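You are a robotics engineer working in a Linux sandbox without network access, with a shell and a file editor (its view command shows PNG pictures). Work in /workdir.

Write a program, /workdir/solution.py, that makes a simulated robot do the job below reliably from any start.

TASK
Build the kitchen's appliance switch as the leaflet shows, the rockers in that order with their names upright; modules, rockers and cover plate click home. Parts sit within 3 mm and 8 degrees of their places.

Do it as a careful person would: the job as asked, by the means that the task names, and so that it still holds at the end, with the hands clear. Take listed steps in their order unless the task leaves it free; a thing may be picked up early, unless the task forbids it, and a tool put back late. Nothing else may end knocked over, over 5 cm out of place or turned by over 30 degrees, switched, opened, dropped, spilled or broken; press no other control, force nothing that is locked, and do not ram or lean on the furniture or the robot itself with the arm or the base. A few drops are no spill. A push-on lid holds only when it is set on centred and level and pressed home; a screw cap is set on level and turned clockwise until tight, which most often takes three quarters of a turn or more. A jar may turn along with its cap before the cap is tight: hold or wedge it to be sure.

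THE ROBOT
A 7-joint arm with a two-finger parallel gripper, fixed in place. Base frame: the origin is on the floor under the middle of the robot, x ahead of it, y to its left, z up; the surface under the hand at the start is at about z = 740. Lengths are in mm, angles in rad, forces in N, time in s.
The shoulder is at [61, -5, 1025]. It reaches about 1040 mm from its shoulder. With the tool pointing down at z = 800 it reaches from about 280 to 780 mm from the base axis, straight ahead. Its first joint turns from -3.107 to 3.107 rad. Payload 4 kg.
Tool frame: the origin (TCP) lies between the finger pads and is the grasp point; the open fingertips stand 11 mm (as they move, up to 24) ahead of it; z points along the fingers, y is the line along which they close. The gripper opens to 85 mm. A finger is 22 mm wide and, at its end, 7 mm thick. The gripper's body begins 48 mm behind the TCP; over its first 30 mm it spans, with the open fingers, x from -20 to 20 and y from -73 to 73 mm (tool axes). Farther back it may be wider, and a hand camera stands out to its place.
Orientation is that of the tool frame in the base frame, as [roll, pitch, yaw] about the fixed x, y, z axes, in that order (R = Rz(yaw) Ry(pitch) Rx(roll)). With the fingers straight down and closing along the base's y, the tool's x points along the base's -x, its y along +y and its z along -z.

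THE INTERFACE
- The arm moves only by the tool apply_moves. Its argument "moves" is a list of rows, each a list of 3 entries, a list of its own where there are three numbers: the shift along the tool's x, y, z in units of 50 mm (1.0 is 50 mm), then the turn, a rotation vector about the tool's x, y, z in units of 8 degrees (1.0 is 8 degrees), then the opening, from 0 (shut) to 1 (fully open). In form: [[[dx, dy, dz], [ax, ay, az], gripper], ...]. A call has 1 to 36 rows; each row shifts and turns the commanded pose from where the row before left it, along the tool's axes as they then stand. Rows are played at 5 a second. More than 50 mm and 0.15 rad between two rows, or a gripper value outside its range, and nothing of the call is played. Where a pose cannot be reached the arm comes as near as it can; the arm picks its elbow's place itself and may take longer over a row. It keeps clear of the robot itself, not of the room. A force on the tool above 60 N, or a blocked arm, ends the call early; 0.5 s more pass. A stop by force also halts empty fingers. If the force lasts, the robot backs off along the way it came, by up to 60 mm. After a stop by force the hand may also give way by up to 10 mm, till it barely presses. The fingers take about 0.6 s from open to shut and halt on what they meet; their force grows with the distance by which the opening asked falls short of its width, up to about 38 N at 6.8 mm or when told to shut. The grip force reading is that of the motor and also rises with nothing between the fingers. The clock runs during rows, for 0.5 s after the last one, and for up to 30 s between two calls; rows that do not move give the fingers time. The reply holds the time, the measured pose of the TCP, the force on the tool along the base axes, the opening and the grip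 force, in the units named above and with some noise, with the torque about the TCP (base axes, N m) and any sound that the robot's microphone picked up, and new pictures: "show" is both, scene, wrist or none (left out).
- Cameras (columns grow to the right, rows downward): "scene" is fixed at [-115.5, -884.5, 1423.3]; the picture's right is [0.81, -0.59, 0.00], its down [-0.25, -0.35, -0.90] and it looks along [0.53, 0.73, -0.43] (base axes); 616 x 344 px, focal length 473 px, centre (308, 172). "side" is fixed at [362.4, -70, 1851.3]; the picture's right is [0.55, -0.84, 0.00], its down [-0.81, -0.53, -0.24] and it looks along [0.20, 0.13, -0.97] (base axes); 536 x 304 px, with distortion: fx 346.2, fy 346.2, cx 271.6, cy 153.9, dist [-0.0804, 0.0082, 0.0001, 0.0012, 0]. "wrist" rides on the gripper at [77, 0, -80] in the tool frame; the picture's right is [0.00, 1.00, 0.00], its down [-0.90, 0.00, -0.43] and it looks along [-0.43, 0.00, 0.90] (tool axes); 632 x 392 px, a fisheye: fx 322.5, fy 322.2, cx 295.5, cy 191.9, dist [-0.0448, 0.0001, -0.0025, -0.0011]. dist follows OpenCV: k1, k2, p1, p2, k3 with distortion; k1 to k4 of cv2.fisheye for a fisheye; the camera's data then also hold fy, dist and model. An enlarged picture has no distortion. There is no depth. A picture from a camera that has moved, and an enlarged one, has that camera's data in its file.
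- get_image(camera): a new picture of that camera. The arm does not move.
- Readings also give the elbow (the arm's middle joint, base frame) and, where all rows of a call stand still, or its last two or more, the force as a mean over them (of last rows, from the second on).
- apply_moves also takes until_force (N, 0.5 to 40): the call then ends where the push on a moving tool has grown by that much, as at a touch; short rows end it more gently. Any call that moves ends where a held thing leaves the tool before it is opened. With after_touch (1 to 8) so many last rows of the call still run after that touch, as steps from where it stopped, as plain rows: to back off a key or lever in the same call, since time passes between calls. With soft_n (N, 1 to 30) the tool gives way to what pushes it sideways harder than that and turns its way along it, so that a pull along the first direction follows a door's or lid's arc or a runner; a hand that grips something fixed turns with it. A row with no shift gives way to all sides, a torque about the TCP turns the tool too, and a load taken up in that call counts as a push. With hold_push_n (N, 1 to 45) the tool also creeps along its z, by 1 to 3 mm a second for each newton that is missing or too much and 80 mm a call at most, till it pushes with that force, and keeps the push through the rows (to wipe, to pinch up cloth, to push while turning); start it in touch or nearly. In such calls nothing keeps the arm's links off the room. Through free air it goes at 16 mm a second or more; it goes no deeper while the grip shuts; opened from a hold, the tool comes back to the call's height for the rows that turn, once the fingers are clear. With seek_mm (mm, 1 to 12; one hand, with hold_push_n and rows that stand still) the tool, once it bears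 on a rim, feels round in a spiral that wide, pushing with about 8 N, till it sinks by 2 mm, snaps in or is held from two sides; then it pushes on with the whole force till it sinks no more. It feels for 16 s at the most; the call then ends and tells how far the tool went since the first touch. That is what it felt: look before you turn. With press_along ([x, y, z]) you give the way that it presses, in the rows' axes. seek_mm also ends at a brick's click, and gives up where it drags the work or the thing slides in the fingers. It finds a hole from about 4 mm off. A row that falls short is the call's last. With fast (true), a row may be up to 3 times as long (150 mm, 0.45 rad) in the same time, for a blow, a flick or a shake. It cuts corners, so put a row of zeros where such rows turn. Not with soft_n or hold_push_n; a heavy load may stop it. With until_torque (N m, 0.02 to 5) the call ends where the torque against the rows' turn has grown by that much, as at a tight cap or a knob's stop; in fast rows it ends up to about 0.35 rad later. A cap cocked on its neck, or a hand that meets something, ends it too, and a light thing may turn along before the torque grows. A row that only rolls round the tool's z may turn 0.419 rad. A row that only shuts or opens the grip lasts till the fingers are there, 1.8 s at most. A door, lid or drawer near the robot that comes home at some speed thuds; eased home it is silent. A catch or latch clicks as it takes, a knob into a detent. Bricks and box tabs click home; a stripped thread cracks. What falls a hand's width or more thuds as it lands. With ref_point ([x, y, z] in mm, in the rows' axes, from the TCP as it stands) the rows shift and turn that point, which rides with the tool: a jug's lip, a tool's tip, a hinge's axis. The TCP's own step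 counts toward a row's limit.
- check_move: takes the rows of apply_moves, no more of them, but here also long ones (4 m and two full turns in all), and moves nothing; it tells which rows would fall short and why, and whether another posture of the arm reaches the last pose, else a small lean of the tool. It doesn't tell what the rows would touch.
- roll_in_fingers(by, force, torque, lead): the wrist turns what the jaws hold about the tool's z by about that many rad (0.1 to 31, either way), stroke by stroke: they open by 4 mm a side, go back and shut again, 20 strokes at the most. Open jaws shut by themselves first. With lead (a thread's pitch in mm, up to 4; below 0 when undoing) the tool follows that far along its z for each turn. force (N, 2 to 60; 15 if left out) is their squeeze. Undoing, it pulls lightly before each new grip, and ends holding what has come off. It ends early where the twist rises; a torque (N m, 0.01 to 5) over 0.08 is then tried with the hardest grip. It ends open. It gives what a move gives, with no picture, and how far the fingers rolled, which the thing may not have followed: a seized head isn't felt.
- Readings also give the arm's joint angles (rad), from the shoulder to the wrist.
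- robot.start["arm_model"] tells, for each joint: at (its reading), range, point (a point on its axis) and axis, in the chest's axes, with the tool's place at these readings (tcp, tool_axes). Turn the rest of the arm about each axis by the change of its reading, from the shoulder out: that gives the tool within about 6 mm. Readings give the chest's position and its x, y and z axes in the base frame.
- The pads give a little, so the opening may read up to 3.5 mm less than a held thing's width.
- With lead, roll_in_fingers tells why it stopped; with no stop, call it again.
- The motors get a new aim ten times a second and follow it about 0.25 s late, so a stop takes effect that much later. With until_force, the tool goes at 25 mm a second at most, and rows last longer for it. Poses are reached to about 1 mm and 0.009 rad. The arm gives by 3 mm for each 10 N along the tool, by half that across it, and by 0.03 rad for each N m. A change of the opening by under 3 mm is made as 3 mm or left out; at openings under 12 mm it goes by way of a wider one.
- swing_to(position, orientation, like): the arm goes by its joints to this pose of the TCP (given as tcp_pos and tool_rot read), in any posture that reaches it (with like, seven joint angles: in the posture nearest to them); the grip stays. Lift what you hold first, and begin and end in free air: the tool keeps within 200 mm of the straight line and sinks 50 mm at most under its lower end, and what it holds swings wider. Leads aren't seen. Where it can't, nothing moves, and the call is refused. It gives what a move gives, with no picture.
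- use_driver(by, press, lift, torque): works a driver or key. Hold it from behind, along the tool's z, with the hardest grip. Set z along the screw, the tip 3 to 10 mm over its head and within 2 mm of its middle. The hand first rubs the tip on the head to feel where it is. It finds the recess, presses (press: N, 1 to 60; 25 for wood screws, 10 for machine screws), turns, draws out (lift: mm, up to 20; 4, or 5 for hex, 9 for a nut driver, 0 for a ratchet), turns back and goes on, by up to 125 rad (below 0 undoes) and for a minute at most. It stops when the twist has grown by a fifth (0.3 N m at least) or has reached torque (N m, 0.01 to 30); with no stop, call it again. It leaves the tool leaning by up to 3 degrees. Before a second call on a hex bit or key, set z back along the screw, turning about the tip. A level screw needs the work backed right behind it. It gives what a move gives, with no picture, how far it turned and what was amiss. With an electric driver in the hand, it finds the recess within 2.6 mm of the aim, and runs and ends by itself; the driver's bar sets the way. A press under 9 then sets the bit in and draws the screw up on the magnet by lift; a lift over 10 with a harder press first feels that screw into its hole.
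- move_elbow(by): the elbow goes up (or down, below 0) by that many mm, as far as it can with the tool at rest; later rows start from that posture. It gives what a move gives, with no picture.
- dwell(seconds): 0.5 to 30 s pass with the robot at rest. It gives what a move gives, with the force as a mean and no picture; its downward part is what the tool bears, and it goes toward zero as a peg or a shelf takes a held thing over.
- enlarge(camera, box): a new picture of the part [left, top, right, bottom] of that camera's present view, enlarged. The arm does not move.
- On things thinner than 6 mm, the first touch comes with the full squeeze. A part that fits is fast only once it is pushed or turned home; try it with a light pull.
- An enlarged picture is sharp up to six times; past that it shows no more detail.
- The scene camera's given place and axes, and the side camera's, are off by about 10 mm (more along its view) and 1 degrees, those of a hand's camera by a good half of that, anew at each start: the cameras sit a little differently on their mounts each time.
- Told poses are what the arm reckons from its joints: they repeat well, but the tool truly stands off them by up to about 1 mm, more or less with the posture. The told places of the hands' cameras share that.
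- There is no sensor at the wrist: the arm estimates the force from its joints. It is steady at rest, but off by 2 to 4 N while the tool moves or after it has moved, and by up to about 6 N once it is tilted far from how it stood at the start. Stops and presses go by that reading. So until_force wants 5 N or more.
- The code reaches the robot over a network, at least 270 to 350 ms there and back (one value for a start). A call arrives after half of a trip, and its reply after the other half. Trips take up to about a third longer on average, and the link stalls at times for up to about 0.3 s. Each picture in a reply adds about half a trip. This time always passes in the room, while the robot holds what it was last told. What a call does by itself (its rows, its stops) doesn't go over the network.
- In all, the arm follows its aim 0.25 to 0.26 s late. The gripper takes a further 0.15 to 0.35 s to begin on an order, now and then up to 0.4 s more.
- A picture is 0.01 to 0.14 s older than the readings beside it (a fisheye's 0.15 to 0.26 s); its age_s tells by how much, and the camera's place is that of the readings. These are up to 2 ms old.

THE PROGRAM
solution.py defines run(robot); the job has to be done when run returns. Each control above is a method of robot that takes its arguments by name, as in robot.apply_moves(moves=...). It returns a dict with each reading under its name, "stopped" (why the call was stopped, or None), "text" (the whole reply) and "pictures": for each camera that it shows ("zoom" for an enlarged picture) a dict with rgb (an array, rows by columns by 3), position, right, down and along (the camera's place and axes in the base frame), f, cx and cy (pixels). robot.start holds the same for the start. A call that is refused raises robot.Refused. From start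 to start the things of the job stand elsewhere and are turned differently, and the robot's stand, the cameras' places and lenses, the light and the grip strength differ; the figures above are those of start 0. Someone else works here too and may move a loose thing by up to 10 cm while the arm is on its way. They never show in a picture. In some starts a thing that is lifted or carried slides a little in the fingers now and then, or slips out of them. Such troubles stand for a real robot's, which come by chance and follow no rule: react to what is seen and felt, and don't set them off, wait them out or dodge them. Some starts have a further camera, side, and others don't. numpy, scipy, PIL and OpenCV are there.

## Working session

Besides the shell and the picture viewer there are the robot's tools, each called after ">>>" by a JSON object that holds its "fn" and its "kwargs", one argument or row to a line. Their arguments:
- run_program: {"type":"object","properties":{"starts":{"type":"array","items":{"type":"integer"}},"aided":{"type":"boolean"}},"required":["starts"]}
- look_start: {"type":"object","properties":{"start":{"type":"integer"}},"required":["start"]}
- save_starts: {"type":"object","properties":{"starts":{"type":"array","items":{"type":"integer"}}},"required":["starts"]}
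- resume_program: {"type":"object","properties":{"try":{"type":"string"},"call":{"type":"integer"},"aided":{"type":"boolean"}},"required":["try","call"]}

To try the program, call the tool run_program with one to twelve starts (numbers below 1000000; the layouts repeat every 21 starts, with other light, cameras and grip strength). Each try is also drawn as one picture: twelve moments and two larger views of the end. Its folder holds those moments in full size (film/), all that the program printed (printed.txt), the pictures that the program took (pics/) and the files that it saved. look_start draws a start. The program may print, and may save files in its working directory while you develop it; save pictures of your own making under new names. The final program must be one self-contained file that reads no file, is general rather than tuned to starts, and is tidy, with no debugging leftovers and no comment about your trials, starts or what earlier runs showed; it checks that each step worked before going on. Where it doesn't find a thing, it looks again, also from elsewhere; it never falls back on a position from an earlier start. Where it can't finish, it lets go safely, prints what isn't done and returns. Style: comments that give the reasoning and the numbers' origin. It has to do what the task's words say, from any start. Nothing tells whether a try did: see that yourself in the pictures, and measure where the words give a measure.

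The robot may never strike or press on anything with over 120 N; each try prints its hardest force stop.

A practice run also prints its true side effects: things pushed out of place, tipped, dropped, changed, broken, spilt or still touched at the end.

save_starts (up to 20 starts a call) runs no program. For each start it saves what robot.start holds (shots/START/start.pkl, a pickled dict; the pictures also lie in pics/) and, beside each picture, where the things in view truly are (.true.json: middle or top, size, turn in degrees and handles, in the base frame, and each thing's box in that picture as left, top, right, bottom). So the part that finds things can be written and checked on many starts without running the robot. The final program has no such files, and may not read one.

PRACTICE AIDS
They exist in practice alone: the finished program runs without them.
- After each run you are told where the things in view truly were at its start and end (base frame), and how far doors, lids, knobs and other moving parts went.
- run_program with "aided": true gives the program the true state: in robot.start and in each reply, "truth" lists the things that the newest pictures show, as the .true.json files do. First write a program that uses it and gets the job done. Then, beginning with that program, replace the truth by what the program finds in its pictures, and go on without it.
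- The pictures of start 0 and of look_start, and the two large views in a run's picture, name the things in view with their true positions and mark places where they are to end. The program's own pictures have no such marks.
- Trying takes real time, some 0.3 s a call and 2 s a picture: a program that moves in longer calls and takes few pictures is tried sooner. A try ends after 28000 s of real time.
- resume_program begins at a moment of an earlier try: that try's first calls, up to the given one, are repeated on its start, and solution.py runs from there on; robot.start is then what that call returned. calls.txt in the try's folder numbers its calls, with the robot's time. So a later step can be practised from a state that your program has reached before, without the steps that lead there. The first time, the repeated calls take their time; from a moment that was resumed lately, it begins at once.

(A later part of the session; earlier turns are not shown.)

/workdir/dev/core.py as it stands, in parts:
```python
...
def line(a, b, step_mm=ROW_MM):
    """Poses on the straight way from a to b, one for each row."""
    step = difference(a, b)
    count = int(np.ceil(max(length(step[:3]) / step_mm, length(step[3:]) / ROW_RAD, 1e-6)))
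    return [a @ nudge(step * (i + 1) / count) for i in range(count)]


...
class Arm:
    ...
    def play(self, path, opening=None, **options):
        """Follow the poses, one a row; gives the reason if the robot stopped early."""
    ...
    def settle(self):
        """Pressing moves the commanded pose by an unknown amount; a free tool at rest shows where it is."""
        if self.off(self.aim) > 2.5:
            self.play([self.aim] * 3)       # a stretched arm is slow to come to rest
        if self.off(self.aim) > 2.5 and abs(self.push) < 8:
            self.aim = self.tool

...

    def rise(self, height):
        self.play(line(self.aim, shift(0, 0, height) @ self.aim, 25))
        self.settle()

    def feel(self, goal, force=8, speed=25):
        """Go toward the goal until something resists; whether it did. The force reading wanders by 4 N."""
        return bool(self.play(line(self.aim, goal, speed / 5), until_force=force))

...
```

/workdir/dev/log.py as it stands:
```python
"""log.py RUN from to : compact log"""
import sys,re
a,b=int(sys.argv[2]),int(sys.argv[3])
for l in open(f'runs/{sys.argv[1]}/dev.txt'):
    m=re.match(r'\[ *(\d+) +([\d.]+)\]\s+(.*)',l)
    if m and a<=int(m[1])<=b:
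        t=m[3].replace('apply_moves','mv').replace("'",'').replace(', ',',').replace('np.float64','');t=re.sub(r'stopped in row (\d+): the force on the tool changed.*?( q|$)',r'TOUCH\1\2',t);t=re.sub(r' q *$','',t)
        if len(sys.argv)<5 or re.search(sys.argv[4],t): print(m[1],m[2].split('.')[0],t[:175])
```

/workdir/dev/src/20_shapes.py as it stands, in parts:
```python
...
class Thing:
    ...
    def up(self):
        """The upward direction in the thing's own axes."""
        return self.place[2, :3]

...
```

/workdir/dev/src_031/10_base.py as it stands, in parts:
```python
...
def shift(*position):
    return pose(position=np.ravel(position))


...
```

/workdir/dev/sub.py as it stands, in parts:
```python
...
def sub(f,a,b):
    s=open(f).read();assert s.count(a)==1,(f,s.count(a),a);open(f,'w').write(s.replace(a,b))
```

```bash
cd /workdir; ls runs | tail -30; for r in runs/030_*; do echo $r; python dev/log.py $(basename $r) 0 2000 | grep -A9 "press \[cover\]" | cut -c1-150; done 2>&1 | head -90
```

```text
029_start16
029_start17
029_start19
029_start5
030_start221
030_start222
030_start223
030_start224
030_start225
030_start226
030_start227
030_start228
030_start229
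030_start230
030_start231
030_start232
031_start233
031_start234
031_start235
031_start236
031_start237
031_start238
032_start233
032_start235
032_start237
032_start239
033_start240
033_start241
033_start242
033_start243
runs/030_start221
503 929 > press [cover]
504 931 mv 1  tcp [650.2,131.0,844.6] F [-0.6,0.5,0.5] gap 41.9 0.0  
505 933 mv 7 {until_force: 6} tcp [650.2,130.7,835.9] F [-1.3,1.0,1.8] gap 41.9 0.0  TOUCH7 q [0.08,0.92,-0.29,1.15,0.26,1.12,1.19]
506 936 mv 8 {hold_push_n: 18} tcp [651.1,130.8,835.6] F [-6.2,-0.4,19.5] gap 39.7 6.1   q [0.08,0.91,-0.29,1.15,0.26,1.11,1.19]
507 939 mv 8 {hold_push_n: 27} tcp [651.3,130.9,835.4] F [-6.9,-1.1,26.7] gap 40.0 7.4   q [0.08,0.92,-0.29,1.15,0.26,1.11,1.19]
508 941 mv 8 {hold_push_n: 36} tcp [650.8,130.8,834.3] F [-10.2,-2.3,36.9] gap 40.6 10.4 snap  q [0.08,0.92,-0.29,1.15,0.26,1.11,1.19]
509 942 mv 3  tcp [649.3,130.5,850.2] F [0.6,0.6,-0.5] gap 41.9 0.0  stopped in row 2: the held thing left the tool; the commanded pose is now the mea
510 946 mv 12  tcp [604.7,120.2,926.2] F [-0.1,1.8,-1.7] gap 0.0 32.8   q [0.23,0.45,0.03,1.8,-0.03,0.46,0.04]
511 946 locate [-0.2,0.5,0.5,-5.6,-3.1,-0.8] 0.7 514 0.27
511 946 PRINT The switch is built.
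runs/030_start222
504 917 > press [cover]
505 918 mv 1  tcp [650.7,131.2,845.2] F [-0.3,0.6,2.9] gap 41.9 0.1  
506 921 mv 8 {until_force: 6} tcp [650.9,130.8,835.9] F [-1.7,-1.4,7.8] gap 41.9 1.0   q [0.43,0.92,0.46,1.17,-0.4,1.14,-1.54]
507 923 mv 8 {hold_push_n: 18} tcp [651.3,130.7,835.4] F [-3.1,-1.6,17.9] gap 42.8 3.7   q [0.43,0.92,0.46,1.17,-0.4,1.14,-1.54]
508 926 mv 8 {hold_push_n: 27} tcp [652.2,131.0,834.7] F [-5.8,-1.5,26.8] gap 40.9 6.7 snap  q [0.43,0.92,0.46,1.16,-0.4,1.15,-1.54]
509 927 mv 3  tcp [650.4,131.9,864.5] F [-0.2,0.7,0.9] gap 42.5 0.0  stopped in row 3: the held thing left the tool; the commanded pose is now the mea
510 931 mv 15  tcp [605.4,120.6,926.9] F [-0.2,-0.7,1.4] gap 0.0 39.5   q [0.21,0.45,-0.01,1.8,0.0,0.46,0.0]
511 931 locate [-0.4,-0.4,0.7,-3.0,-2.4,0.4] 0.69 505 0.23
511 931 PRINT The switch is built.
runs/030_start223
506 888 > press [cover]
507 890 mv 1  tcp [649.9,119.7,846.7] F [-0.8,1.5,-1.1] gap 42.0 0.0  
508 892 mv 7 {until_force: 6} tcp [650.6,120.3,836.4] F [-2.7,1.4,2.0] gap 42.0 0.8  TOUCH7 q [-0.0,0.92,-0.43,1.17,0.37,1.12,1.14]
509 895 mv 8 {hold_push_n: 18} tcp [651.1,120.3,835.5] F [-7.2,0.6,18.1] gap 43.2 4.1   q [-0.0,0.93,-0.43,1.17,0.37,1.11,1.14]
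510 897 mv 8 {hold_push_n: 27} tcp [650.5,120.4,834.8] F [-7.5,-0.3,26.4] gap 41.2 7.9 snap  q [0.0,0.93,-0.42,1.17,0.37,1.11,1.14]
511 898 mv 3  tcp [650.3,120.0,866.4] F [-0.4,0.3,0.3] gap 39.5 0.0  stopped in row 3: the held thing left the tool; the commanded pose is now the mea
512 901 mv 12  tcp [604.4,111.3,926.7] F [-2.5,2.6,-0.2] gap 0.0 24.0   q [0.13,0.44,-0.09,1.81,0.09,0.45,-0.08]
513 901 locate [0.5,-0.1,0.7,1.5,-0.9,-3.0] 0.7 506 0.26
513 901 PRINT The switch is built.
runs/030_start224
541 977 > press [cover]
542 979 mv 1  tcp [600.3,69.9,845.7] F [-1.3,-0.5,-1.1] gap 42.0 0.0  
543 981 mv 8 {until_force: 6} tcp [599.9,70.7,835.7] F [-1.6,0.9,1.5] gap 42.0 0.1  TOUCH8 q [0.32,0.78,0.34,1.44,-0.28,0.98,-1.48]
544 984 mv 8 {hold_push_n: 18} tcp [601.6,70.4,835.3] F [-4.5,1.1,17.9] gap 40.4 5.0   q [0.32,0.78,0.34,1.43,-0.29,0.98,-1.48]
545 986 mv 8 {hold_push_n: 27} tcp [601.9,70.6,834.3] F [-7.2,-0.6,27.1] gap 41.2 8.8 snap  q [0.32,0.78,0.34,1.43,-0.29,0.98,-1.48]
546 988 mv 3  tcp [599.7,70.9,866.3] F [-1.3,0.9,0.1] gap 42.0 0.1  stopped in row 3: the held thing left the tool; the commanded pose is now the meas
547 991 mv 14  tcp [554.6,65.1,926.3] F [-1.7,0.2,1.3] gap 0.0 33.5   q [0.05,0.34,-0.1,1.99,0.09,0.38,-0.09]
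548 991 locate [-0.0,-0.1,0.5,2.3,-4.3,-2.2] 0.75 512 0.26
548 991 PRINT The switch is built.
runs/030_start225
469 887 > press [cover]
470 888 mv 1  tcp [600.2,181.8,844.9] F [1.4,-0.2,-1.0] gap 42.1 0.1  
471 891 mv 8 {until_force: 6} tcp [600.3,181.9,836.3] F [0.9,-1.2,-0.4] gap 42.1 0.3  TOUCH8 q [0.48,0.82,0.3,1.33,-0.25,1.02,-1.72]
472 893 mv 8 {hold_push_n: 18} tcp [600.5,181.9,836.0] F [-6.0,-2.2,18.7] gap 40.7 6.6   q [0.48,0.82,0.3,1.34,-0.25,1.02,-1.72]
473 896 mv 8 {hold_push_n: 27} tcp [600.6,181.8,835.8] F [-7.5,-2.2,26.3] gap 40.7 7.8   q [0.48,0.82,0.3,1.34,-0.25,1.01,-1.71]
474 898 mv 8 {hold_push_n: 36} tcp [600.8,181.7,834.3] F [-10.4,-4.1,35.4] gap 41.8 11.2 snap  q [0.48,0.82,0.3,1.34,-0.25,1.02,-1.71]
475 900 mv 3  tcp [600.4,181.2,853.5] F [0.5,0.5,-0.9] gap 42.5 0.1  stopped in row 2: the held thing left the tool; the commanded pose is now the mea
476 903 mv 15  tcp [556.6,166.5,926.0] F [0.1,-0.9,-0.1] gap 0.0 36.2   q [0.18,0.39,-0.19,1.91,0.19,0.42,-0.17]
477 903 locate [-0.9,-0.3,0.6,-3.2,-3.5,-1.2] 0.75 504 0.27
477 903 PRINT The switch is built.
runs/030_start226
471 880 > press [cover]
472 882 mv 1  tcp [600.7,-29.5,845.3] F [1.5,-0.1,0.5] gap 42.0 0.1  
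473 884 mv 7 {until_force: 6} tcp [600.9,-29.0,835.8] F [1.7,-0.4,2.8] gap 42.0 0.6  TOUCH7 q [0.13,0.77,0.34,1.46,-0.29,0.96,-1.29]
474 887 mv 8 {hold_push_n: 18} tcp [601.6,-29.1,835.6] F [-0.9,0.3,16.8] gap 40.0 3.8   q [0.13,0.77,0.34,1.46,-0.29,0.96,-1.29]
475 889 mv 8 {hold_push_n: 27} tcp [601.5,-29.1,834.3] F [-4.2,0.7,26.9] gap 40.9 6.8 snap  q [0.13,0.77,0.33,1.46,-0.29,0.96,-1.29]
476 890 mv 3  tcp [600.6,-29.3,867.2] F [1.4,-0.2,1.2] gap 42.0 0.0  stopped in row 3: the held thing left the tool; the commanded pose is now the mea
477 894 mv 13  tcp [554.3,-25.8,926.3] F [-1.5,-1.0,-0.2] gap 0.0 32.7   q [-0.1,0.33,-0.05,2.0,0.05,0.37,-0.04]
478 894 locate [-0.5,-0.4,0.7,3.5,-2.3,0.5] 0.73 533 0.25
478 894 PRINT The switch is built.
runs/030_start227
484 872 > press [cover]
485 874 mv 1  tcp [600.6,70.2,846.0] F [0.8,0.0,-1.3] gap 42.0 0.1  
486 877 mv 8 {until_force: 6} tcp [600.3,70.0,835.8] F [0.6,1.0,0.3] gap 42.0 0.1  TOUCH8 q [-0.01,0.78,-0.24,1.43,0.21,0.96,1.29]
487 880 mv 8 {hold_push_n: 18} tcp [603.8,70.5,835.6] F [-0.4,0.5,15.2] gap 39.6 2.6   q [-0.01,0.78,-0.24,1.42,0.21,0.96,1.29]
488 882 mv 8 {hold_push_n: 27} tcp [604.2,70.4,835.2] F [-2.9,0.6,27.2] gap 40.5 5.3   q [-0.01,0.78,-0.24,1.42,0.21,0.96,1.29]
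489 885 mv 8 {hold_push_n: 36} tcp [604.3,70.3,834.3] F [-5.3,0.1,35.5] gap 40.7 8.0 snap  q [-0.01,0.79,-0.24,1.41,0.21,0.96,1.29]
490 886 mv 3  tcp [600.3,69.3,858.5] F [0.3,0.7,-0.9] gap 42.0 0.1  stopped in row 3: the held thing left the tool; the commanded pose is now the meas
491 889 mv 12  tcp [553.2,62.9,926.3] F [0.5,-1.1,-1.7] gap 0.0 31.4   q [0.2,0.33,0.1,2.0,-0.11,0.38,0.1]
492 889 locate [0.0,-0.4,0.6,1.6,-0.6,-2.1] 0.76 527 0.26
492 889 PRINT The switch is built.
runs/030_start228
561 1009 > press [cover]
562 1011 mv 1  tcp [601.0,170.7,845.4] F [0.1,0.1,-1.2] gap 41.9 0.1  
563 1013 mv 7 {until_force: 6} tcp [600.3,169.9,835.8] F [-0.3,-0.3,0.7] gap 41.9 0.3  TOUCH7 q [0.12,0.84,-0.35,1.34,0.3,1.02,1.04]
564 1016 mv 8 {hold_push_n: 18} tcp [601.2,170.4,835.4] F [-4.9,-3.4,18.7] gap 43.1 4.4   q [0.12,0.84,-0.35,1.33,0.31,1.02,1.04]
565 1018 mv 8 {hold_push_n: 27} tcp [601.5,170.5,835.5] F [-7.4,-4.1,26.9] gap 41.2 9.0   q [0.12,0.84,-0.35,1.33,0.31,1.02,1.04]
566 1021 mv 8 {hold_push_n: 36} tcp [601.1,170.0,834.3] F [-10.2,-5.2,36.0] gap 41.5 11.0 snap  q [0.12,0.84,-0.35,1.33,0.31,1.02,1.04]
567 1022 mv 3  tcp [600.2,170.4,852.9] F [2.1,-0.3,-0.9] gap 41.9 0.2  stopped in row 2: the held thing left the tool; the commanded pose is now the m
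568 1025 mv 11  tcp [555.8,157.1,926.4] F [0.4,0.3,0.0] gap 0.0 34.5   q [0.27,0.38,-0.04,1.92,0.03,0.41,-0.03]
569 1025 locate [0.2,-0.2,0.4,3.5,1.1,0.1] 0.68 505 0.25
569 1025 PRINT The switch is built.
runs/030_start229
547 980 > press [cover]
548 982 mv 1  tcp [599.9,79.9,845.2] F [-0.6,1.2,0.0] gap 42.1 0.0  
549 984 mv 7 {until_force: 6} tcp [599.4,79.7,836.1] F [-1.9,1.1,1.3] gap 42.1 0.0  TOUCH7 q [0.34,0.78,0.35,1.43,-0.29,0.99,-1.49]
550 987 mv 8 {hold_push_n: 18} tcp [601.4,79.9,835.6] F [-5.4,0.9,19.1] gap 39.6 5.9   q [0.34,0.78,0.34,1.43,-0.29,0.99,-1.48]
551 989 mv 8 {hold_push_n: 27} tcp [601.2,79.6,834.3] F [-7.1,0.0,27.2] gap 40.5 8.2 snap  q [0.33,0.79,0.34,1.43,-0.29,0.99,-1.48]
```

```bash
cd /workdir; python - <<'E'
import sys; sys.path.insert(0,'dev')
from sub import *
sub(A,'''    def rise(self, height):
        self.play(line(self.aim, shift(0, 0, height) @ self.aim, 25))
        self.settle()
''','''    def rise(self, height):
        """Go straight up. The robot also stops where open fingers come off a press; then go the rest of the way."""
        goal = shift(0, 0, height) @ self.aim
        if "left the tool" in str(self.play(line(self.aim, goal, 25))):
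            self.play(line(self.aim, goal, 25))
        self.settle()
''')
E
cat dev/src/10_base.py dev/src/20_shapes.py
```

```text
"""Build the five-gang appliance switch that the leaflet shows.

The hand camera finds every part by fitting its known outline to enlarged
pictures. A part that lies on its side, or too far out for a hand that points
straight down, is first set upright on a free spot. Each part is then taken
from above, measured again in the fingers over its seat, set in and pressed
until it snaps. Lengths are in mm, angles in rad, forces in N; a pose is a
4 x 4 matrix in the robot's base frame unless its name says otherwise.
"""
import itertools
from contextlib import suppress
from functools import cached_property

import cv2
import numpy as np
from scipy import ndimage
from scipy.optimize import least_squares, linear_sum_assignment
from scipy.spatial import ConvexHull
from scipy.spatial.transform import Rotation

DEG = np.pi / 180
X, Y, Z = np.eye(3)


class Trouble(Exception):
    """A step did not work; the caller may look again and try otherwise."""


# ---------------------------------------------------------------- geometry

def pose(rotation=np.eye(3), position=(0, 0, 0)):
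    matrix = np.eye(4)
    matrix[:3, :3], matrix[:3, 3] = rotation, position
    return matrix


def shift(*position):
    return pose(position=np.ravel(position))


def turn(vector):
    return pose(Rotation.from_rotvec(vector).as_matrix())


def nudge(step):
    """The pose of a six-vector: a shift, then a rotation vector."""
    return shift(step[:3]) @ turn(step[3:])


def inverse(matrix):
    return pose(matrix[:3, :3].T, -matrix[:3, :3].T @ matrix[:3, 3])


def carry(matrix, points):
    return np.asarray(points) @ matrix[:3, :3].T + matrix[:3, 3]


def difference(a, b):
    """The six-vector that leads from pose a to pose b, in a's axes."""
    step = inverse(a) @ b
    return np.r_[step[:3, 3], Rotation.from_matrix(step[:3, :3]).as_rotvec()]


def length(vectors):
    return np.linalg.norm(vectors, axis=-1)


def unit(vectors):
    return vectors / np.maximum(length(vectors), 1e-9)[..., None]


def wrap(angle):
    return (angle + np.pi) % (2 * np.pi) - np.pi


def heading(vector):
    return np.arctan2(vector[1], vector[0])


def swing(a, b):
    """The shortest rotation vector that takes unit vector a to unit vector b."""
    axis = np.cross(a, b)
    if length(axis) < 1e-9 and a @ b < 0:
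        return np.pi * unit(np.cross(a, a[[1, 2, 0]] + [0.1, 0, 0]))
    return unit(axis) * np.arctan2(length(axis), a @ b)


def ring(half_x, half_y, z, x=0.0, y=0.0):
    """The corners of a level rectangle."""
    return np.array([[x + i * half_x, y + j * half_y, z]
                     for i, j in ((-1, -1), (1, -1), (1, 1), (-1, 1))], float)


def block(x0, x1, y0, y1, z0, z1):
    return np.array(list(itertools.product((x0, x1), (y0, y1), (z0, z1))), float)


# ---------------------------------------------------------------- the things

def wires(*rings):
    """The edges round each ring of corners, and from each ring to the next."""
    rings = np.array(rings)
    around = np.stack([rings, np.roll(rings, -1, 1)], 2).reshape(-1, 2, 3)
    across = np.stack([rings[:-1], rings[1:]], 2).reshape(-1, 2, 3)
    return np.vstack([around, across])


def circle(radius, x, z):
    angles = np.arange(12) * 30 * DEG
    return wires(np.c_[x + radius * np.cos(angles), radius * np.sin(angles), np.full(12, z)])


def walls(outer_x, outer_y, inner_x, inner_y, z0, z1):
    """Four blocks round a rectangular opening."""
    half = [block(-outer_x, outer_x, inner_y, outer_y, z0, z1),
            block(inner_x, outer_x, -outer_y, outer_y, z0, z1)]
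    return half + [corners * [-1, -1, 1] for corners in half]


def faces(corners):
    """The planes (outward normal, offset) that bound a convex solid."""
    return np.unique(ConvexHull(corners).equations.round(6), axis=0)


def hidden(points, eye, solids, depth=1.0):
    """Whether a solid lies on the line from the eye, up to `depth` times the way to each point."""
    result = np.zeros(points.shape[:-1], bool)
    for planes in solids:
        # The solid counts as 0.1 mm smaller, so that it does not hide its own edges.
        height = eye @ planes[:, :3].T + planes[:, 3] + 0.1
        climb = (points - eye) @ planes[:, :3].T
        share = -height / np.where(np.abs(climb) < 1e-9, 1e-9, climb)
        result |= np.where(climb < -1e-9, share, 0).max(-1) < np.where(climb >= -1e-9, share, depth).min(-1)
    return result


class Shape:
    """A rigid thing: convex solids, the edges that a picture may show, and how to hold it.

    A grip is (middle, closing axis, width, half size of the faces that the pads meet).
    A mark tells front from back: a point on it and a plain point to either side.
    """

    def __init__(self, name, solids, edges, grips=(), mark=None):
        self.name, self.solids, self.grips, self.mark = name, solids, grips, mark
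        self.planes = [faces(corners) for corners in solids]
        self.corners = np.vstack(solids)
        low, high = self.corners.min(0), self.corners.max(0)
        self.middle, self.radius = (low + high) / 2, length(high - low) / 2
        self.long = self.radius > 60
        self.edges = edges = np.vstack(edges)
        spans = edges[:, 1] - edges[:, 0]
        self.step = 1.3 + self.radius / 25      # between edge points, and between the places of a search
        counts = np.ceil(length(spans) / self.step).astype(int)
        self.points = np.vstack([edge[0] + np.outer((np.arange(count) + 0.5) / count, span)
                                 for edge, span, count in zip(edges, spans, counts)])
        self.directions = np.repeat(unit(spans), counts, 0)
        # Points in and closely round the thing: there a picture shows either it or the table.
        rim = 4 + self.radius / 10
        self.cloud = np.random.default_rng(0).uniform(low - rim, high + rim, (250, 3))
        # A loose part may lie on any side, upright first; the long ones do not stand on end.
        sides = [side for side in (-Z, Z, X, -X, Y, -Y) if abs(side @ (high - low)) < 60] if grips else [-Z]
        self.rests = [self.rest(side) for side in sides]

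    def rest(self, side):
        """The pose of the thing as it lies with that side on the plane z = 0, over the origin."""
        planes = faces(self.corners - self.middle)
        lowest = planes[np.argmax(planes[:, :3] @ side / -planes[:, 3])]
        return shift(0, 0, -lowest[3]) @ turn(swing(lowest[:3], -Z)) @ shift(-self.middle)

    def joined(self, part, offset):
        """This shape with a part mounted on it."""
        return Shape(self.name, self.solids + [carry(offset, corners) for corners in part.solids],
                     [self.edges, carry(offset, part.edges)], self.grips)


# The kit's sizes, measured from close pictures. x runs along the row of five
# and y away from the reader; a part's origin is in the face that it is seated on.
PITCH = 25.0
WINDOWS = PITCH * np.arange(-2, 3)
ARROW = np.array([[0, -45, -40], [15, -33, -40], [-15, -33, -40]], float)

BOX = Shape(        # with its board; the origin is in the middle of the box's top
    "box",
    [block(-115, 115, -50, 50, -52, -40), block(-78, -72, -3, 3, 0, 7), block(72, 78, -3, 3, 0, 7),
     *walls(88, 29, 66, 23, -40, 0)],
    [wires(ring(115, 50, -52), ring(115, 50, -40)), wires(ring(88, 29, -40), ring(88, 29, 0)),
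     wires(ring(66, 23, -40), ring(66, 23, 0)), wires(ARROW), circle(3, -75, 0), circle(3, 75, 0)],
    mark=np.array([[0, -39, -40], [-22, -39, -40], [22, -39, -40]], float))

FRAME = Shape(
    "frame",
    walls(84, 25, 60.8, 18.3, 0, 8) + [block(x + 10.8, x + 14.2, -19, 19, 0, 7.5) for x in WINDOWS[:4]],
    [wires(ring(84, 25, 0), ring(84, 25, 8)), circle(3.6, -75, 8), circle(3.6, 75, 8)]
    + [wires(ring(*size, x)) for x in WINDOWS for size in ((11.8, 19.3, 8), (10.8, 18.3, 7), (10.8, 18.3, 0))],
    [((0, 0, 4), Y, 50.0, (84, 0, 4)), ((0, 0, 4), X, 28.4, (0, 18, 4))])

FLANGE = [ring(12, 21, 0), ring(12, 21, 8)]
BODY = [ring(10.5, 18, 0), ring(10.5, 18, -25.4), ring(8.9, 16.4, -27)]
NUB = [ring(6, 10, 8), ring(6, 10, 11.8), ring(4.8, 8.8, 13)]
MODULE = Shape(
    "module",
    [np.vstack(rings) for rings in (FLANGE, BODY, NUB)],
    [wires(*rings) for rings in (FLANGE, BODY, NUB)],
    [((0, 0, 4), Y, 42.0, (12, 0, 4)), ((0, 0, 4), X, 24.0, (0, 21, 4)), ((0, 0, -7), Z, 40.0, (5, 9, 0)),
     ((0, 13, 4), X, 24.0, (0, 8, 4)), ((0, -13, 4), X, 24.0, (0, 8, 4))])

CAP = [ring(11.5, 15, 0), ring(11.5, 15, 11), ring(10.5, 14, 12)]
NAME_BAR = ring(6, 1.5, 12, y=9)
ROCKER = Shape(
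    "rocker",
    [np.vstack(CAP)],
    [wires(*CAP), wires(NAME_BAR), wires(ring(6.3, 10.3, 0)), wires(ring(7.3, 11.3, 0))],
    [((0, 0, 6), Y, 30.0, (11, 0, 6)), ((0, 0, 6), X, 23.0, (0, 15, 6)), ((0, 0, 6), Z, 12.0, (10, 14, 0))],
    mark=np.array([[0, 9, 12], [-8.3, 9, 12], [8.3, 9, 12]]))

COVER = Shape(
    "cover",
    walls(88, 29, 62.5, 16, 17, 20) + walls(88, 29, 85, 26, 0, 17),
    [wires(ring(88, 29, 0), ring(88, 29, 20)), wires(ring(62.5, 16, 20)),
     wires(ring(86, 27, 0)), wires(ring(84.5, 25.5, 16.5)), wires(ring(63.5, 17, 17))],
    [((0, 0, 10), Y, 58.0, (88, 0, 10)), ((75, 0, 15), X, 25.5, (0, 16, 5)), ((-75, 0, 15), X, 25.5, (0, 16, 5))])

# An A3 sheet that leans back on its foot plate; the origin is under the middle of its lower edge.
SHEET = shift(0, 0, 8) @ turn(60 * DEG * X)
PAGE = carry(SHEET, ring(210, 148.5, 0, y=148.5))
LEAFLET = Shape("leaflet", [np.vstack([PAGE, PAGE + [0, 4, 0], block(-210, 210, 0, 193, 0, 0)])], [wires(PAGE)])
# On the sheet: the middle of the row of rockers in the view 'from above', and its pitch.
PANEL, PANEL_PITCH = np.array([126.0, 62.0, 0.0]), 15.0


def fingertip(gap):
    """How far the tips stand ahead of the TCP: the fingers swing on links of 57 mm."""
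    return np.sqrt(57.15 ** 2 - (gap / 2 - 5.6) ** 2) - 32.75


def finger_solids(gap):
    """What hides things from the hand camera: pads, their backs and the links, in tool axes."""
    tip, face = fingertip(gap), gap / 2
    half = [block(-11.5, 11.5, face - 0.3, face + 8, tip - 40, tip + 0.5),
            block(-9, 9, face + 6, face + 17, tip - 45, tip - 4),
            np.vstack([block(-16, 16, face - 2, face + 30, tip - 60, tip - 42), block(-20, 20, 5, 74, -95, -85)])]
    return half + [corners * [1, -1, 1] for corners in half]


class Thing:
    """Something on the bench or in the fingers."""

    def __init__(self, shape, place, name=None, fallen=False):
        self.shape, self.place, self.name = shape, place, name or shape.name
        self.loose = bool(shape.grips)
        self.fallen = fallen    # it does not lie flat on the bench, but on or against something

    @property
    def middle(self):
        return carry(self.place, self.shape.middle)

    @property
    def up(self):
        """The upward direction in the thing's own axes."""
        return self.place[2, :3]

    @property
    def rest(self):
        """That rest of its shape which is nearest to how it lies."""
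        return max(self.shape.rests, key=lambda rest: rest[2, :3] @ self.up)

    @property
    def solids(self):
        return [carry(self.place, corners) for corners in self.shape.solids]

    def distance(self, points):
        """How far these points are from the thing, at least."""
        local = carry(inverse(self.place), points)
        result = length(local - self.shape.middle) - self.shape.radius
        near = result < 100
        exact = np.min([(local[near] @ planes[:, :3].T + planes[:, 3]).max(-1) for planes in self.shape.planes], 0)
        result[near] = np.maximum(result[near], exact)
        return result
```

```bash
cd /workdir; cat dev/src/30_view.py
```

```text
# ---------------------------------------------------------------- pictures

ANY_WAY = [10, 10, 10, 0.1, 0.1, 0.2]      # how far a thing that need not lie flat may be from a guess
TOP_TINTS = np.array([0.10, 0.23])          # of the bench's green top, in white light


def sample(image, pixels):
    """The image's values at these places, blended between pixels; zero outside."""
    flat = pixels.reshape(-1, pixels.shape[-2], 2).astype(np.float32)
    values = cv2.remap(image, flat, None, cv2.INTER_LINEAR)
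    return values.reshape(pixels.shape[:-1] + image.shape[2:])


def blur(image, sigma):
    return cv2.GaussianBlur(image, (0, 0), sigma)


def tints(rgb):
    """How far green outweighs red, and how far blue; as logarithms, which shadows do not change."""
    logs = np.log(rgb + 3)
    return logs[..., 1:2] - logs[..., ::2]


def white_balance(picture):
    """The gains that take the light's colour cast out, judged by the bench's top in this picture.

    Warm or cool light moves the two tints against each other, as 1.6 to 1.
    Summed in that ratio they give about 0.45 for the top and 0 for grey, in any light.
    """
    rgb = blur(np.float32(picture["rgb"]), 2)
    found = tints(rgb[(rgb.min(-1) > 30) & (rgb.max(-1) < 250)])
    green = found[found @ [1, 1.6] > 0.3]
    red, blue = np.exp(np.median(green, 0) - TOP_TINTS) if len(green) > rgb[..., 0].size / 50 else (1, 1)
    return np.float32([red, 1, blue])


def square(reach, step, across=X, along=Y):
    """A grid of offsets in a plane."""
    marks = np.arange(-round(reach / step), round(reach / step) + 1) * step
    return np.array([i * across + j * along for i in marks for j in marks])


def flat_spread(height, tilt=None):
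    """How far a thing that lies on a plane may be from a guess: anywhere along it, hardly off it."""
    tilt = tilt or 0.003 + 0.002 * height
    return [10, 10, height, tilt, tilt, 0.2]


def distinct(scored, count, angle):
    """The first so many poses of a list of (score, pose) that are turned from each other by this angle."""
    chosen = []
    for _, place in scored:
        if all(np.trace(place[:3, :3].T @ other[:3, :3]) < 1 + 2 * np.cos(angle) for other in chosen):
            chosen.append(place)
        if len(chosen) == count:
            break
    return chosen


class View:
    """A picture from the hand camera, plain (fisheye) or enlarged, and what blocks its sight."""

    def __init__(self, picture, gains, mount, tool, gap):
        axes = Rotation.from_matrix(np.array([picture[key] for key in ("right", "down", "along")]).T)
        self.told = pose(axes.as_matrix(), picture["position"])
        self.camera = self.told @ mount
        self.eye = self.camera[:3, 3]
        self.focal = np.array([picture["f"], picture.get("fy", picture["f"])])
        self.centre = np.array([picture["cx"], picture["cy"]]) - 0.5
        self.bend = np.r_[1, picture["dist"]] if picture.get("model") == "fisheye" else None
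        self.rgb = np.float32(picture["rgb"]) * gains
        self.size = np.array(self.rgb.shape[1::-1])
        # A camera's grain grows with the root of the brightness, so in the root it is even.
        self.root = blur(np.sqrt(self.rgb + 4), 1.0)
        self.slopes = [cv2.Sobel(self.root, cv2.CV_32F, i, 1 - i, scale=1 / 8) for i in (1, 0)]
        self.grain = float(np.median(length(np.dstack(self.slopes))))
        self.fingers = [carry(tool, corners) for corners in finger_solids(gap)]
        self.screens = list(self.fingers)

    def project(self, points):
        local = carry(inverse(self.camera), points)
        if self.bend is None:
            return local[..., :2] / np.maximum(local[..., 2:], 1) * self.focal + self.centre
        angle = np.minimum(np.arctan2(length(local[..., :2]), local[..., 2]), 1.4)
        radius = angle * np.polyval(self.bend[::-1], angle ** 2)
        return unit(local[..., :2]) * radius[..., None] * self.focal + self.centre

    def ground(self, pixels, z):
        """Where the rays of these pixels meet the level z."""
        flat = (np.asarray(pixels, float) - self.centre) / self.focal
        if self.bend is not None:
            angles = np.linspace(0, 1.4, 200)
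            angle = np.interp(length(flat), angles * np.polyval(self.bend[::-1], angles ** 2), angles)
            flat = unit(flat) * np.tan(angle)[..., None]
        rays = np.insert(flat, 2, 1, -1) @ self.camera[:3, :3].T
        return self.eye + rays * ((z - self.eye[2]) / np.minimum(rays[..., 2], -1e-3))[..., None]

    @property
    def pixels(self):
        return np.stack(np.meshgrid(*map(np.arange, self.size)), -1)

    def borrow(self, other, image, z):
        """An image that belongs to another view, as it would look in this one if all lay at the level z."""
        return sample(image, other.project(self.ground(self.pixels, z)))

    def changes(self, earlier, z):
        """For each pixel, from -1 where it looks as in an earlier view from this pose to 1 where it does not."""
        then = self.borrow(earlier, earlier.root, z)
        then *= np.median(self.root / np.maximum(then, 1), (0, 1))      # the exposure may differ
        # The two poses may differ by 1 mm, so a pixel may look like any of its neighbours.
        near = np.ones((5, 5), np.uint8)
        excess = np.maximum(self.root - cv2.dilate(then, near), cv2.erode(then, near) - self.root).max(-1)
        return np.clip((excess - 0.5) / 0.3, -1, np.where(cv2.erode(then, near).min(-1) > 1, self.foreign, -1))

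    def scale(self, point):
        """Pixels for each mm, at this point."""
        return self.focal[0] / length(point - self.eye)

    def holds(self, points, margin=4):
        """Whether these points are inside the picture; a fisheye's ends 58 degrees off its axis."""
        pixels = self.project(points)
        return (((pixels > margin) & (pixels < self.size - 1 - margin)).all(-1)
                & (unit(points - self.eye) @ self.camera[:3, 2] > np.cos(58 * DEG)))

    def shows(self, points):
        return self.holds(points) & ~hidden(points, self.eye, [faces(corners) for corners in self.screens])

    def paint(self, solids):
        """The mask of the pixels that these solids cover."""
        mask = np.zeros(self.rgb.shape[:2], np.uint8)
        for corners in solids:
            # A fisheye bends straight edges, so points along them are projected too.
            points = np.linspace(corners[:, None], corners[None], 7).reshape(-1, 3)
            points = points[unit(points - self.eye) @ self.camera[:3, 2] > 0.2]
            if len(points) > 2:
                cv2.fillConvexPoly(mask, cv2.convexHull(self.project(points).round().astype(np.int32)), 1)
        return mask > 0

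    @cached_property
    def foreign(self):
        """For each pixel, from -1 where it shows the bench's green top to 1 where it does not.

        Hue tells more than brightness, which shadows change. Sunlight tints the
        top in patches, so each pixel is compared with the green ones round it.
        """
        rgb = blur(self.rgb, 0.8 if self.bend is not None else 2.5)
        look = np.dstack([tints(rgb), np.log(rgb[..., 1] + 3) / 7])
        green = (look[..., 0] > 0) & (look[..., 1] > 0.07) & (look[..., 0] + look[..., 1] > 0.22)
        if green.mean() < 0.02:
            return np.ones(green.shape, np.float32)
        usual = np.median(look[green], 0)
        odd = length(look - usual) / 2
        for _ in range(3):
            weight = (green & (odd < 0.1)).astype(np.float32)[..., None]
            wide = blur(cv2.resize(np.dstack([(look - usual) * weight, weight]), None, fx=1 / 8, fy=1 / 8,
                                   interpolation=cv2.INTER_AREA), 3 if self.bend is not None else 10)
            odd = length(look - usual - cv2.resize(wide[..., :3] / (wide[..., 3:] + 0.02), tuple(self.size)))
        return np.clip((odd - 0.14) / 0.05, -1, 1).astype(np.float32)

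    def outline(self, shape, place, others=True):
        """The shape's edge points that are in sight, their pixels, and the edges' normals there."""
        points = carry(place, shape.points)
        seen = ~hidden(shape.points, carry(inverse(place), self.eye), shape.planes)
        if others:
            seen &= self.shows(points)
        pixels = self.project(points[seen])
        along = unit(self.project(carry(place, shape.points + 0.1 * shape.directions)[seen]) - pixels)
        return points[seen], pixels, along[:, ::-1] * [1, -1]

    def ridges(self, pixels, normals, reach):
        """Where picture edges cross each normal, in pixels from its point, and how clearly (0 to 1)."""
        steps = np.arange(-reach - 2, reach + 3.0)
        spots = pixels[:, None] + steps[:, None] * normals[:, None]
        along = normals[:, None, ::-1] * [1, -1]
        profile = sum(sample(self.root, spots + aside * along) for aside in (-3, -1.5, 0, 1.5, 3)) / 5
        slope = length(profile[:, 2:] - profile[:, :-2]) / 2
        before, here, after = slope[:, :-2], slope[:, 1:-1], slope[:, 2:]
        peak = (here > before) & (here >= after)
        offsets = steps[2:-2] + 0.5 * peak * (before - after) / np.minimum(before - 2 * here + after, -1e-6)
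        return offsets, peak * here ** 3 / (here ** 3 + (2 * self.grain) ** 3)

    def contrast(self, shape, place, offsets=np.zeros((1, 3))):
        """How well the shape parts 'not table' from 'table' (1 at best), for each shift of it."""
        inside = hidden(shape.cloud, carry(inverse(place), self.eye), shape.planes, 9.0)
        values = sample(self.clear_foreign, self.project(carry(place, shape.cloud) + offsets[:, None]))
        return (values[:, inside].mean(1) - values[:, ~inside].mean(1)) / 2

    def marked(self, shape, place):
        """From 0.3 if the shape's mark stands out where it should, to -0.3 if it does so at the other end."""
        if shape.mark is None:
            return 0.0
        evidence = []
        for points in (shape.mark, shape.mark * [-1, -1, 1]):
            mark, left, right = sample(self.root, self.project(carry(place, points)))
            seen = self.shows(carry(place, points)) & ~hidden(points, carry(inverse(place), self.eye), shape.planes)
            evidence.append(np.clip(min(length(mark - left), length(mark - right)) / 2, 0, 1) - 0.5 if seen.all() else 0)
        return 0.4 * evidence[0] - 0.2 * evidence[1]

    def favour(self, shape, place):
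        """What decides between poses that fit alike: the mark, and that the flat frame seldom turns on its back."""
        return self.marked(shape, place) / 2 - 0.2 * (shape is FRAME and place[2, 2] < 0)

    def either_face(self, place, spread):
        """The frame's pose and share, decided between its two faces: only the upper one has chamfered windows."""
        turned = place @ shift(2 * FRAME.middle) @ turn(np.pi * X)
        places = sorted((place, turned), key=lambda place: place[:3, 2] @ (place[:3, 3] - self.eye))
        upper, lower = (self.fit(FRAME, place, spread, reach=1.5)[:2] for place in places)
        # From close by, faint chamfers cost a fit up to 15 % of its share, and lacking ones over 25 %.
        return upper if upper[1] > 0.78 * lower[1] else lower

    @cached_property
    def clear_foreign(self):
        return self.foreign * ~self.paint(self.screens)

    def edge_scores(self, shape, places, offsets, step):
        """How well the shape's edges lie along the picture's, for each place at each offset (a grid `step` mm wide)."""
        sx, sy = self.slopes
        sigma = max(1.0, 0.4 * step * self.scale(carry(places[0], shape.middle)))
        # The doubled angle of the picture's slope tells an edge's direction, whichever side is brighter.
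        tensor = blur(np.dstack([(sx * sx - sy * sy).sum(2), 2 * (sx * sy).sum(2), (sx * sx + sy * sy).sum(2)]), sigma)
        field = tensor[..., :2] / (tensor[..., 2:] + (2 * self.grain) ** 2) * ~self.paint(self.screens)[..., None]
        scores = []
        for place in places:
            points, _, normals = self.outline(shape, place, others=False)
            doubled = np.c_[normals[:, 0] ** 2 - normals[:, 1] ** 2, 2 * normals[:, 0] * normals[:, 1]]
            scores.append((sample(field, self.project(points[::2] + offsets[:, None])) * doubled[::2]).sum(2).mean(1))
        return np.array(scores)

    def search(self, shape, places, offsets, step, on_table, others=()):
        """The best score and pose for each place, the best first. Other views of the same thing count as well."""
        scores = np.mean([view.edge_scores(shape, places, offsets, step) for view in (self, *others)], 0)
        if on_table:
            scores += [self.contrast(shape, place, offsets) / (1 + len(others)) for place in places]
        return [(scores[i].max(), shift(offsets[scores[i].argmax()]) @ places[i]) for i in np.argsort(-scores.max(1))]

    def search_all_round(self, shape, point, sunk, others=()):
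        """The pose of a thing near this point that may be tilted in any way, and its share of edge points that fit.

        Round each rest many poses are scored coarsely; the best are shaken, less and less, and scored more finely.
        `sunk` tells how deep a pose would lie inside the bench or the work.
        """
        random, ray, fits = np.random.default_rng(0), unit(point - self.eye), []
        for rest in shape.rests:
            places = [shift(point) @ turn(random.normal(0, [0.35, 0.35, 0])) @ turn(random.uniform(0, 2 * np.pi) * Z)
                      @ pose(rest[:3, :3]) @ shift(-shape.middle) for _ in range(400)]
            for step, shake in zip(np.geomspace(shape.radius / 6, shape.step / 2, 4), (0.15, 0.08, 0.04, 0)):
                offsets = np.vstack([square(2 * step, step) + 2 * step * depth * ray
                                     for depth in ((-1, 0, 1) if others else (0,))])
                found = self.search(shape, places, offsets, step, True, others)
                best = distinct((entry for entry in found if sunk(entry[1]) < 2 * step + 4), 5, 0.25) or [found[0][1]]
                places = best + [shift(carry(place, shape.middle) + ray * random.normal(0, 100 * shake))
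                                 @ turn(random.normal(0, shake, 3)) @ pose(place[:3, :3]) @ shift(-shape.middle)
                                 for place in best for _ in range(30)]
            fits += [self.fit(shape, place, ANY_WAY, reach=1.5 * shape.step, others=others) for place in best]
        fits = [(place, share * (sunk(place) < (4 if others else 10)), count) for place, share, count in fits]
        # Seen edge-on, a flat part would fit any straight line; so the more points fit, the better.
        merits = [(share - 0.6 + (self.contrast(shape, place)[0] / 2 + sum(view.favour(shape, place) for view in (self, *others)))
                   / (1 + len(others))) * np.sqrt(count) for place, share, count in fits]
        return fits[np.argmax(merits)][:2]

    def fit(self, shape, guess, spread, axes=np.eye(3), reach=4.0, others=()):
        """Draw the shape's edges onto those of this view and the others, from up to `reach` mm off.

        `spread` is how far the guess may be off (three shifts, three turns, along `axes`).
        Gives the pose, the share of the edge points in sight that lie on an edge, and their number.
        """
        anchor = pose(axes, carry(guess, shape.middle))
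        local, step, place = inverse(anchor) @ guess, np.zeros(6), guess
        probes = np.array([0.01] * 3 + [1e-4] * 3)
        for wideness in np.r_[np.linspace(1, 0, 8), 0, 0]:
            stiffness, force, hits = np.diag(np.power(spread, -2.0)), -step / np.square(spread), []
            for view in (self, *others):
                # Edges are found to a pixel or so, and the parts' own are rounded by a few tenths of a mm.
                widest, finest = np.maximum([2, 1.2], np.array([reach / 2, 0.25]) * view.scale(anchor[:3, 3]))
                width = finest * (widest / finest) ** wideness
                points, pixels, normals = view.outline(shape, place)
                if len(points) < 20:
                    continue
                offsets, clearness = view.ridges(pixels, normals, int(2.5 * width) + 1)
                pull = clearness * np.exp(-0.5 * (offsets / width) ** 2)
                aim = (pull * offsets).sum(1) / (pull.sum(1) + 1e-9)
                # In a wide search whole edges err alike, so the guess must count for more there.
                weight = np.minimum(pull.sum(1), 1) * finest / width ** 3
                own = carry(inverse(place), points)
                rates = np.array([((view.project(carry(anchor @ nudge(step + change) @ local, own)) - pixels)
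                                   * normals).sum(1) for change in np.diag(probes)]) / probes[:, None]
                stiffness += (rates * weight) @ rates.T
                force += (rates * weight) @ aim
                hits.extend(pull.max(1))
            if not hits:
                return guess, 0.0, 0
            step = step + np.linalg.solve(stiffness, force)
            place = anchor @ nudge(step) @ local
        return place, float(np.mean(hits)), len(hits)
```

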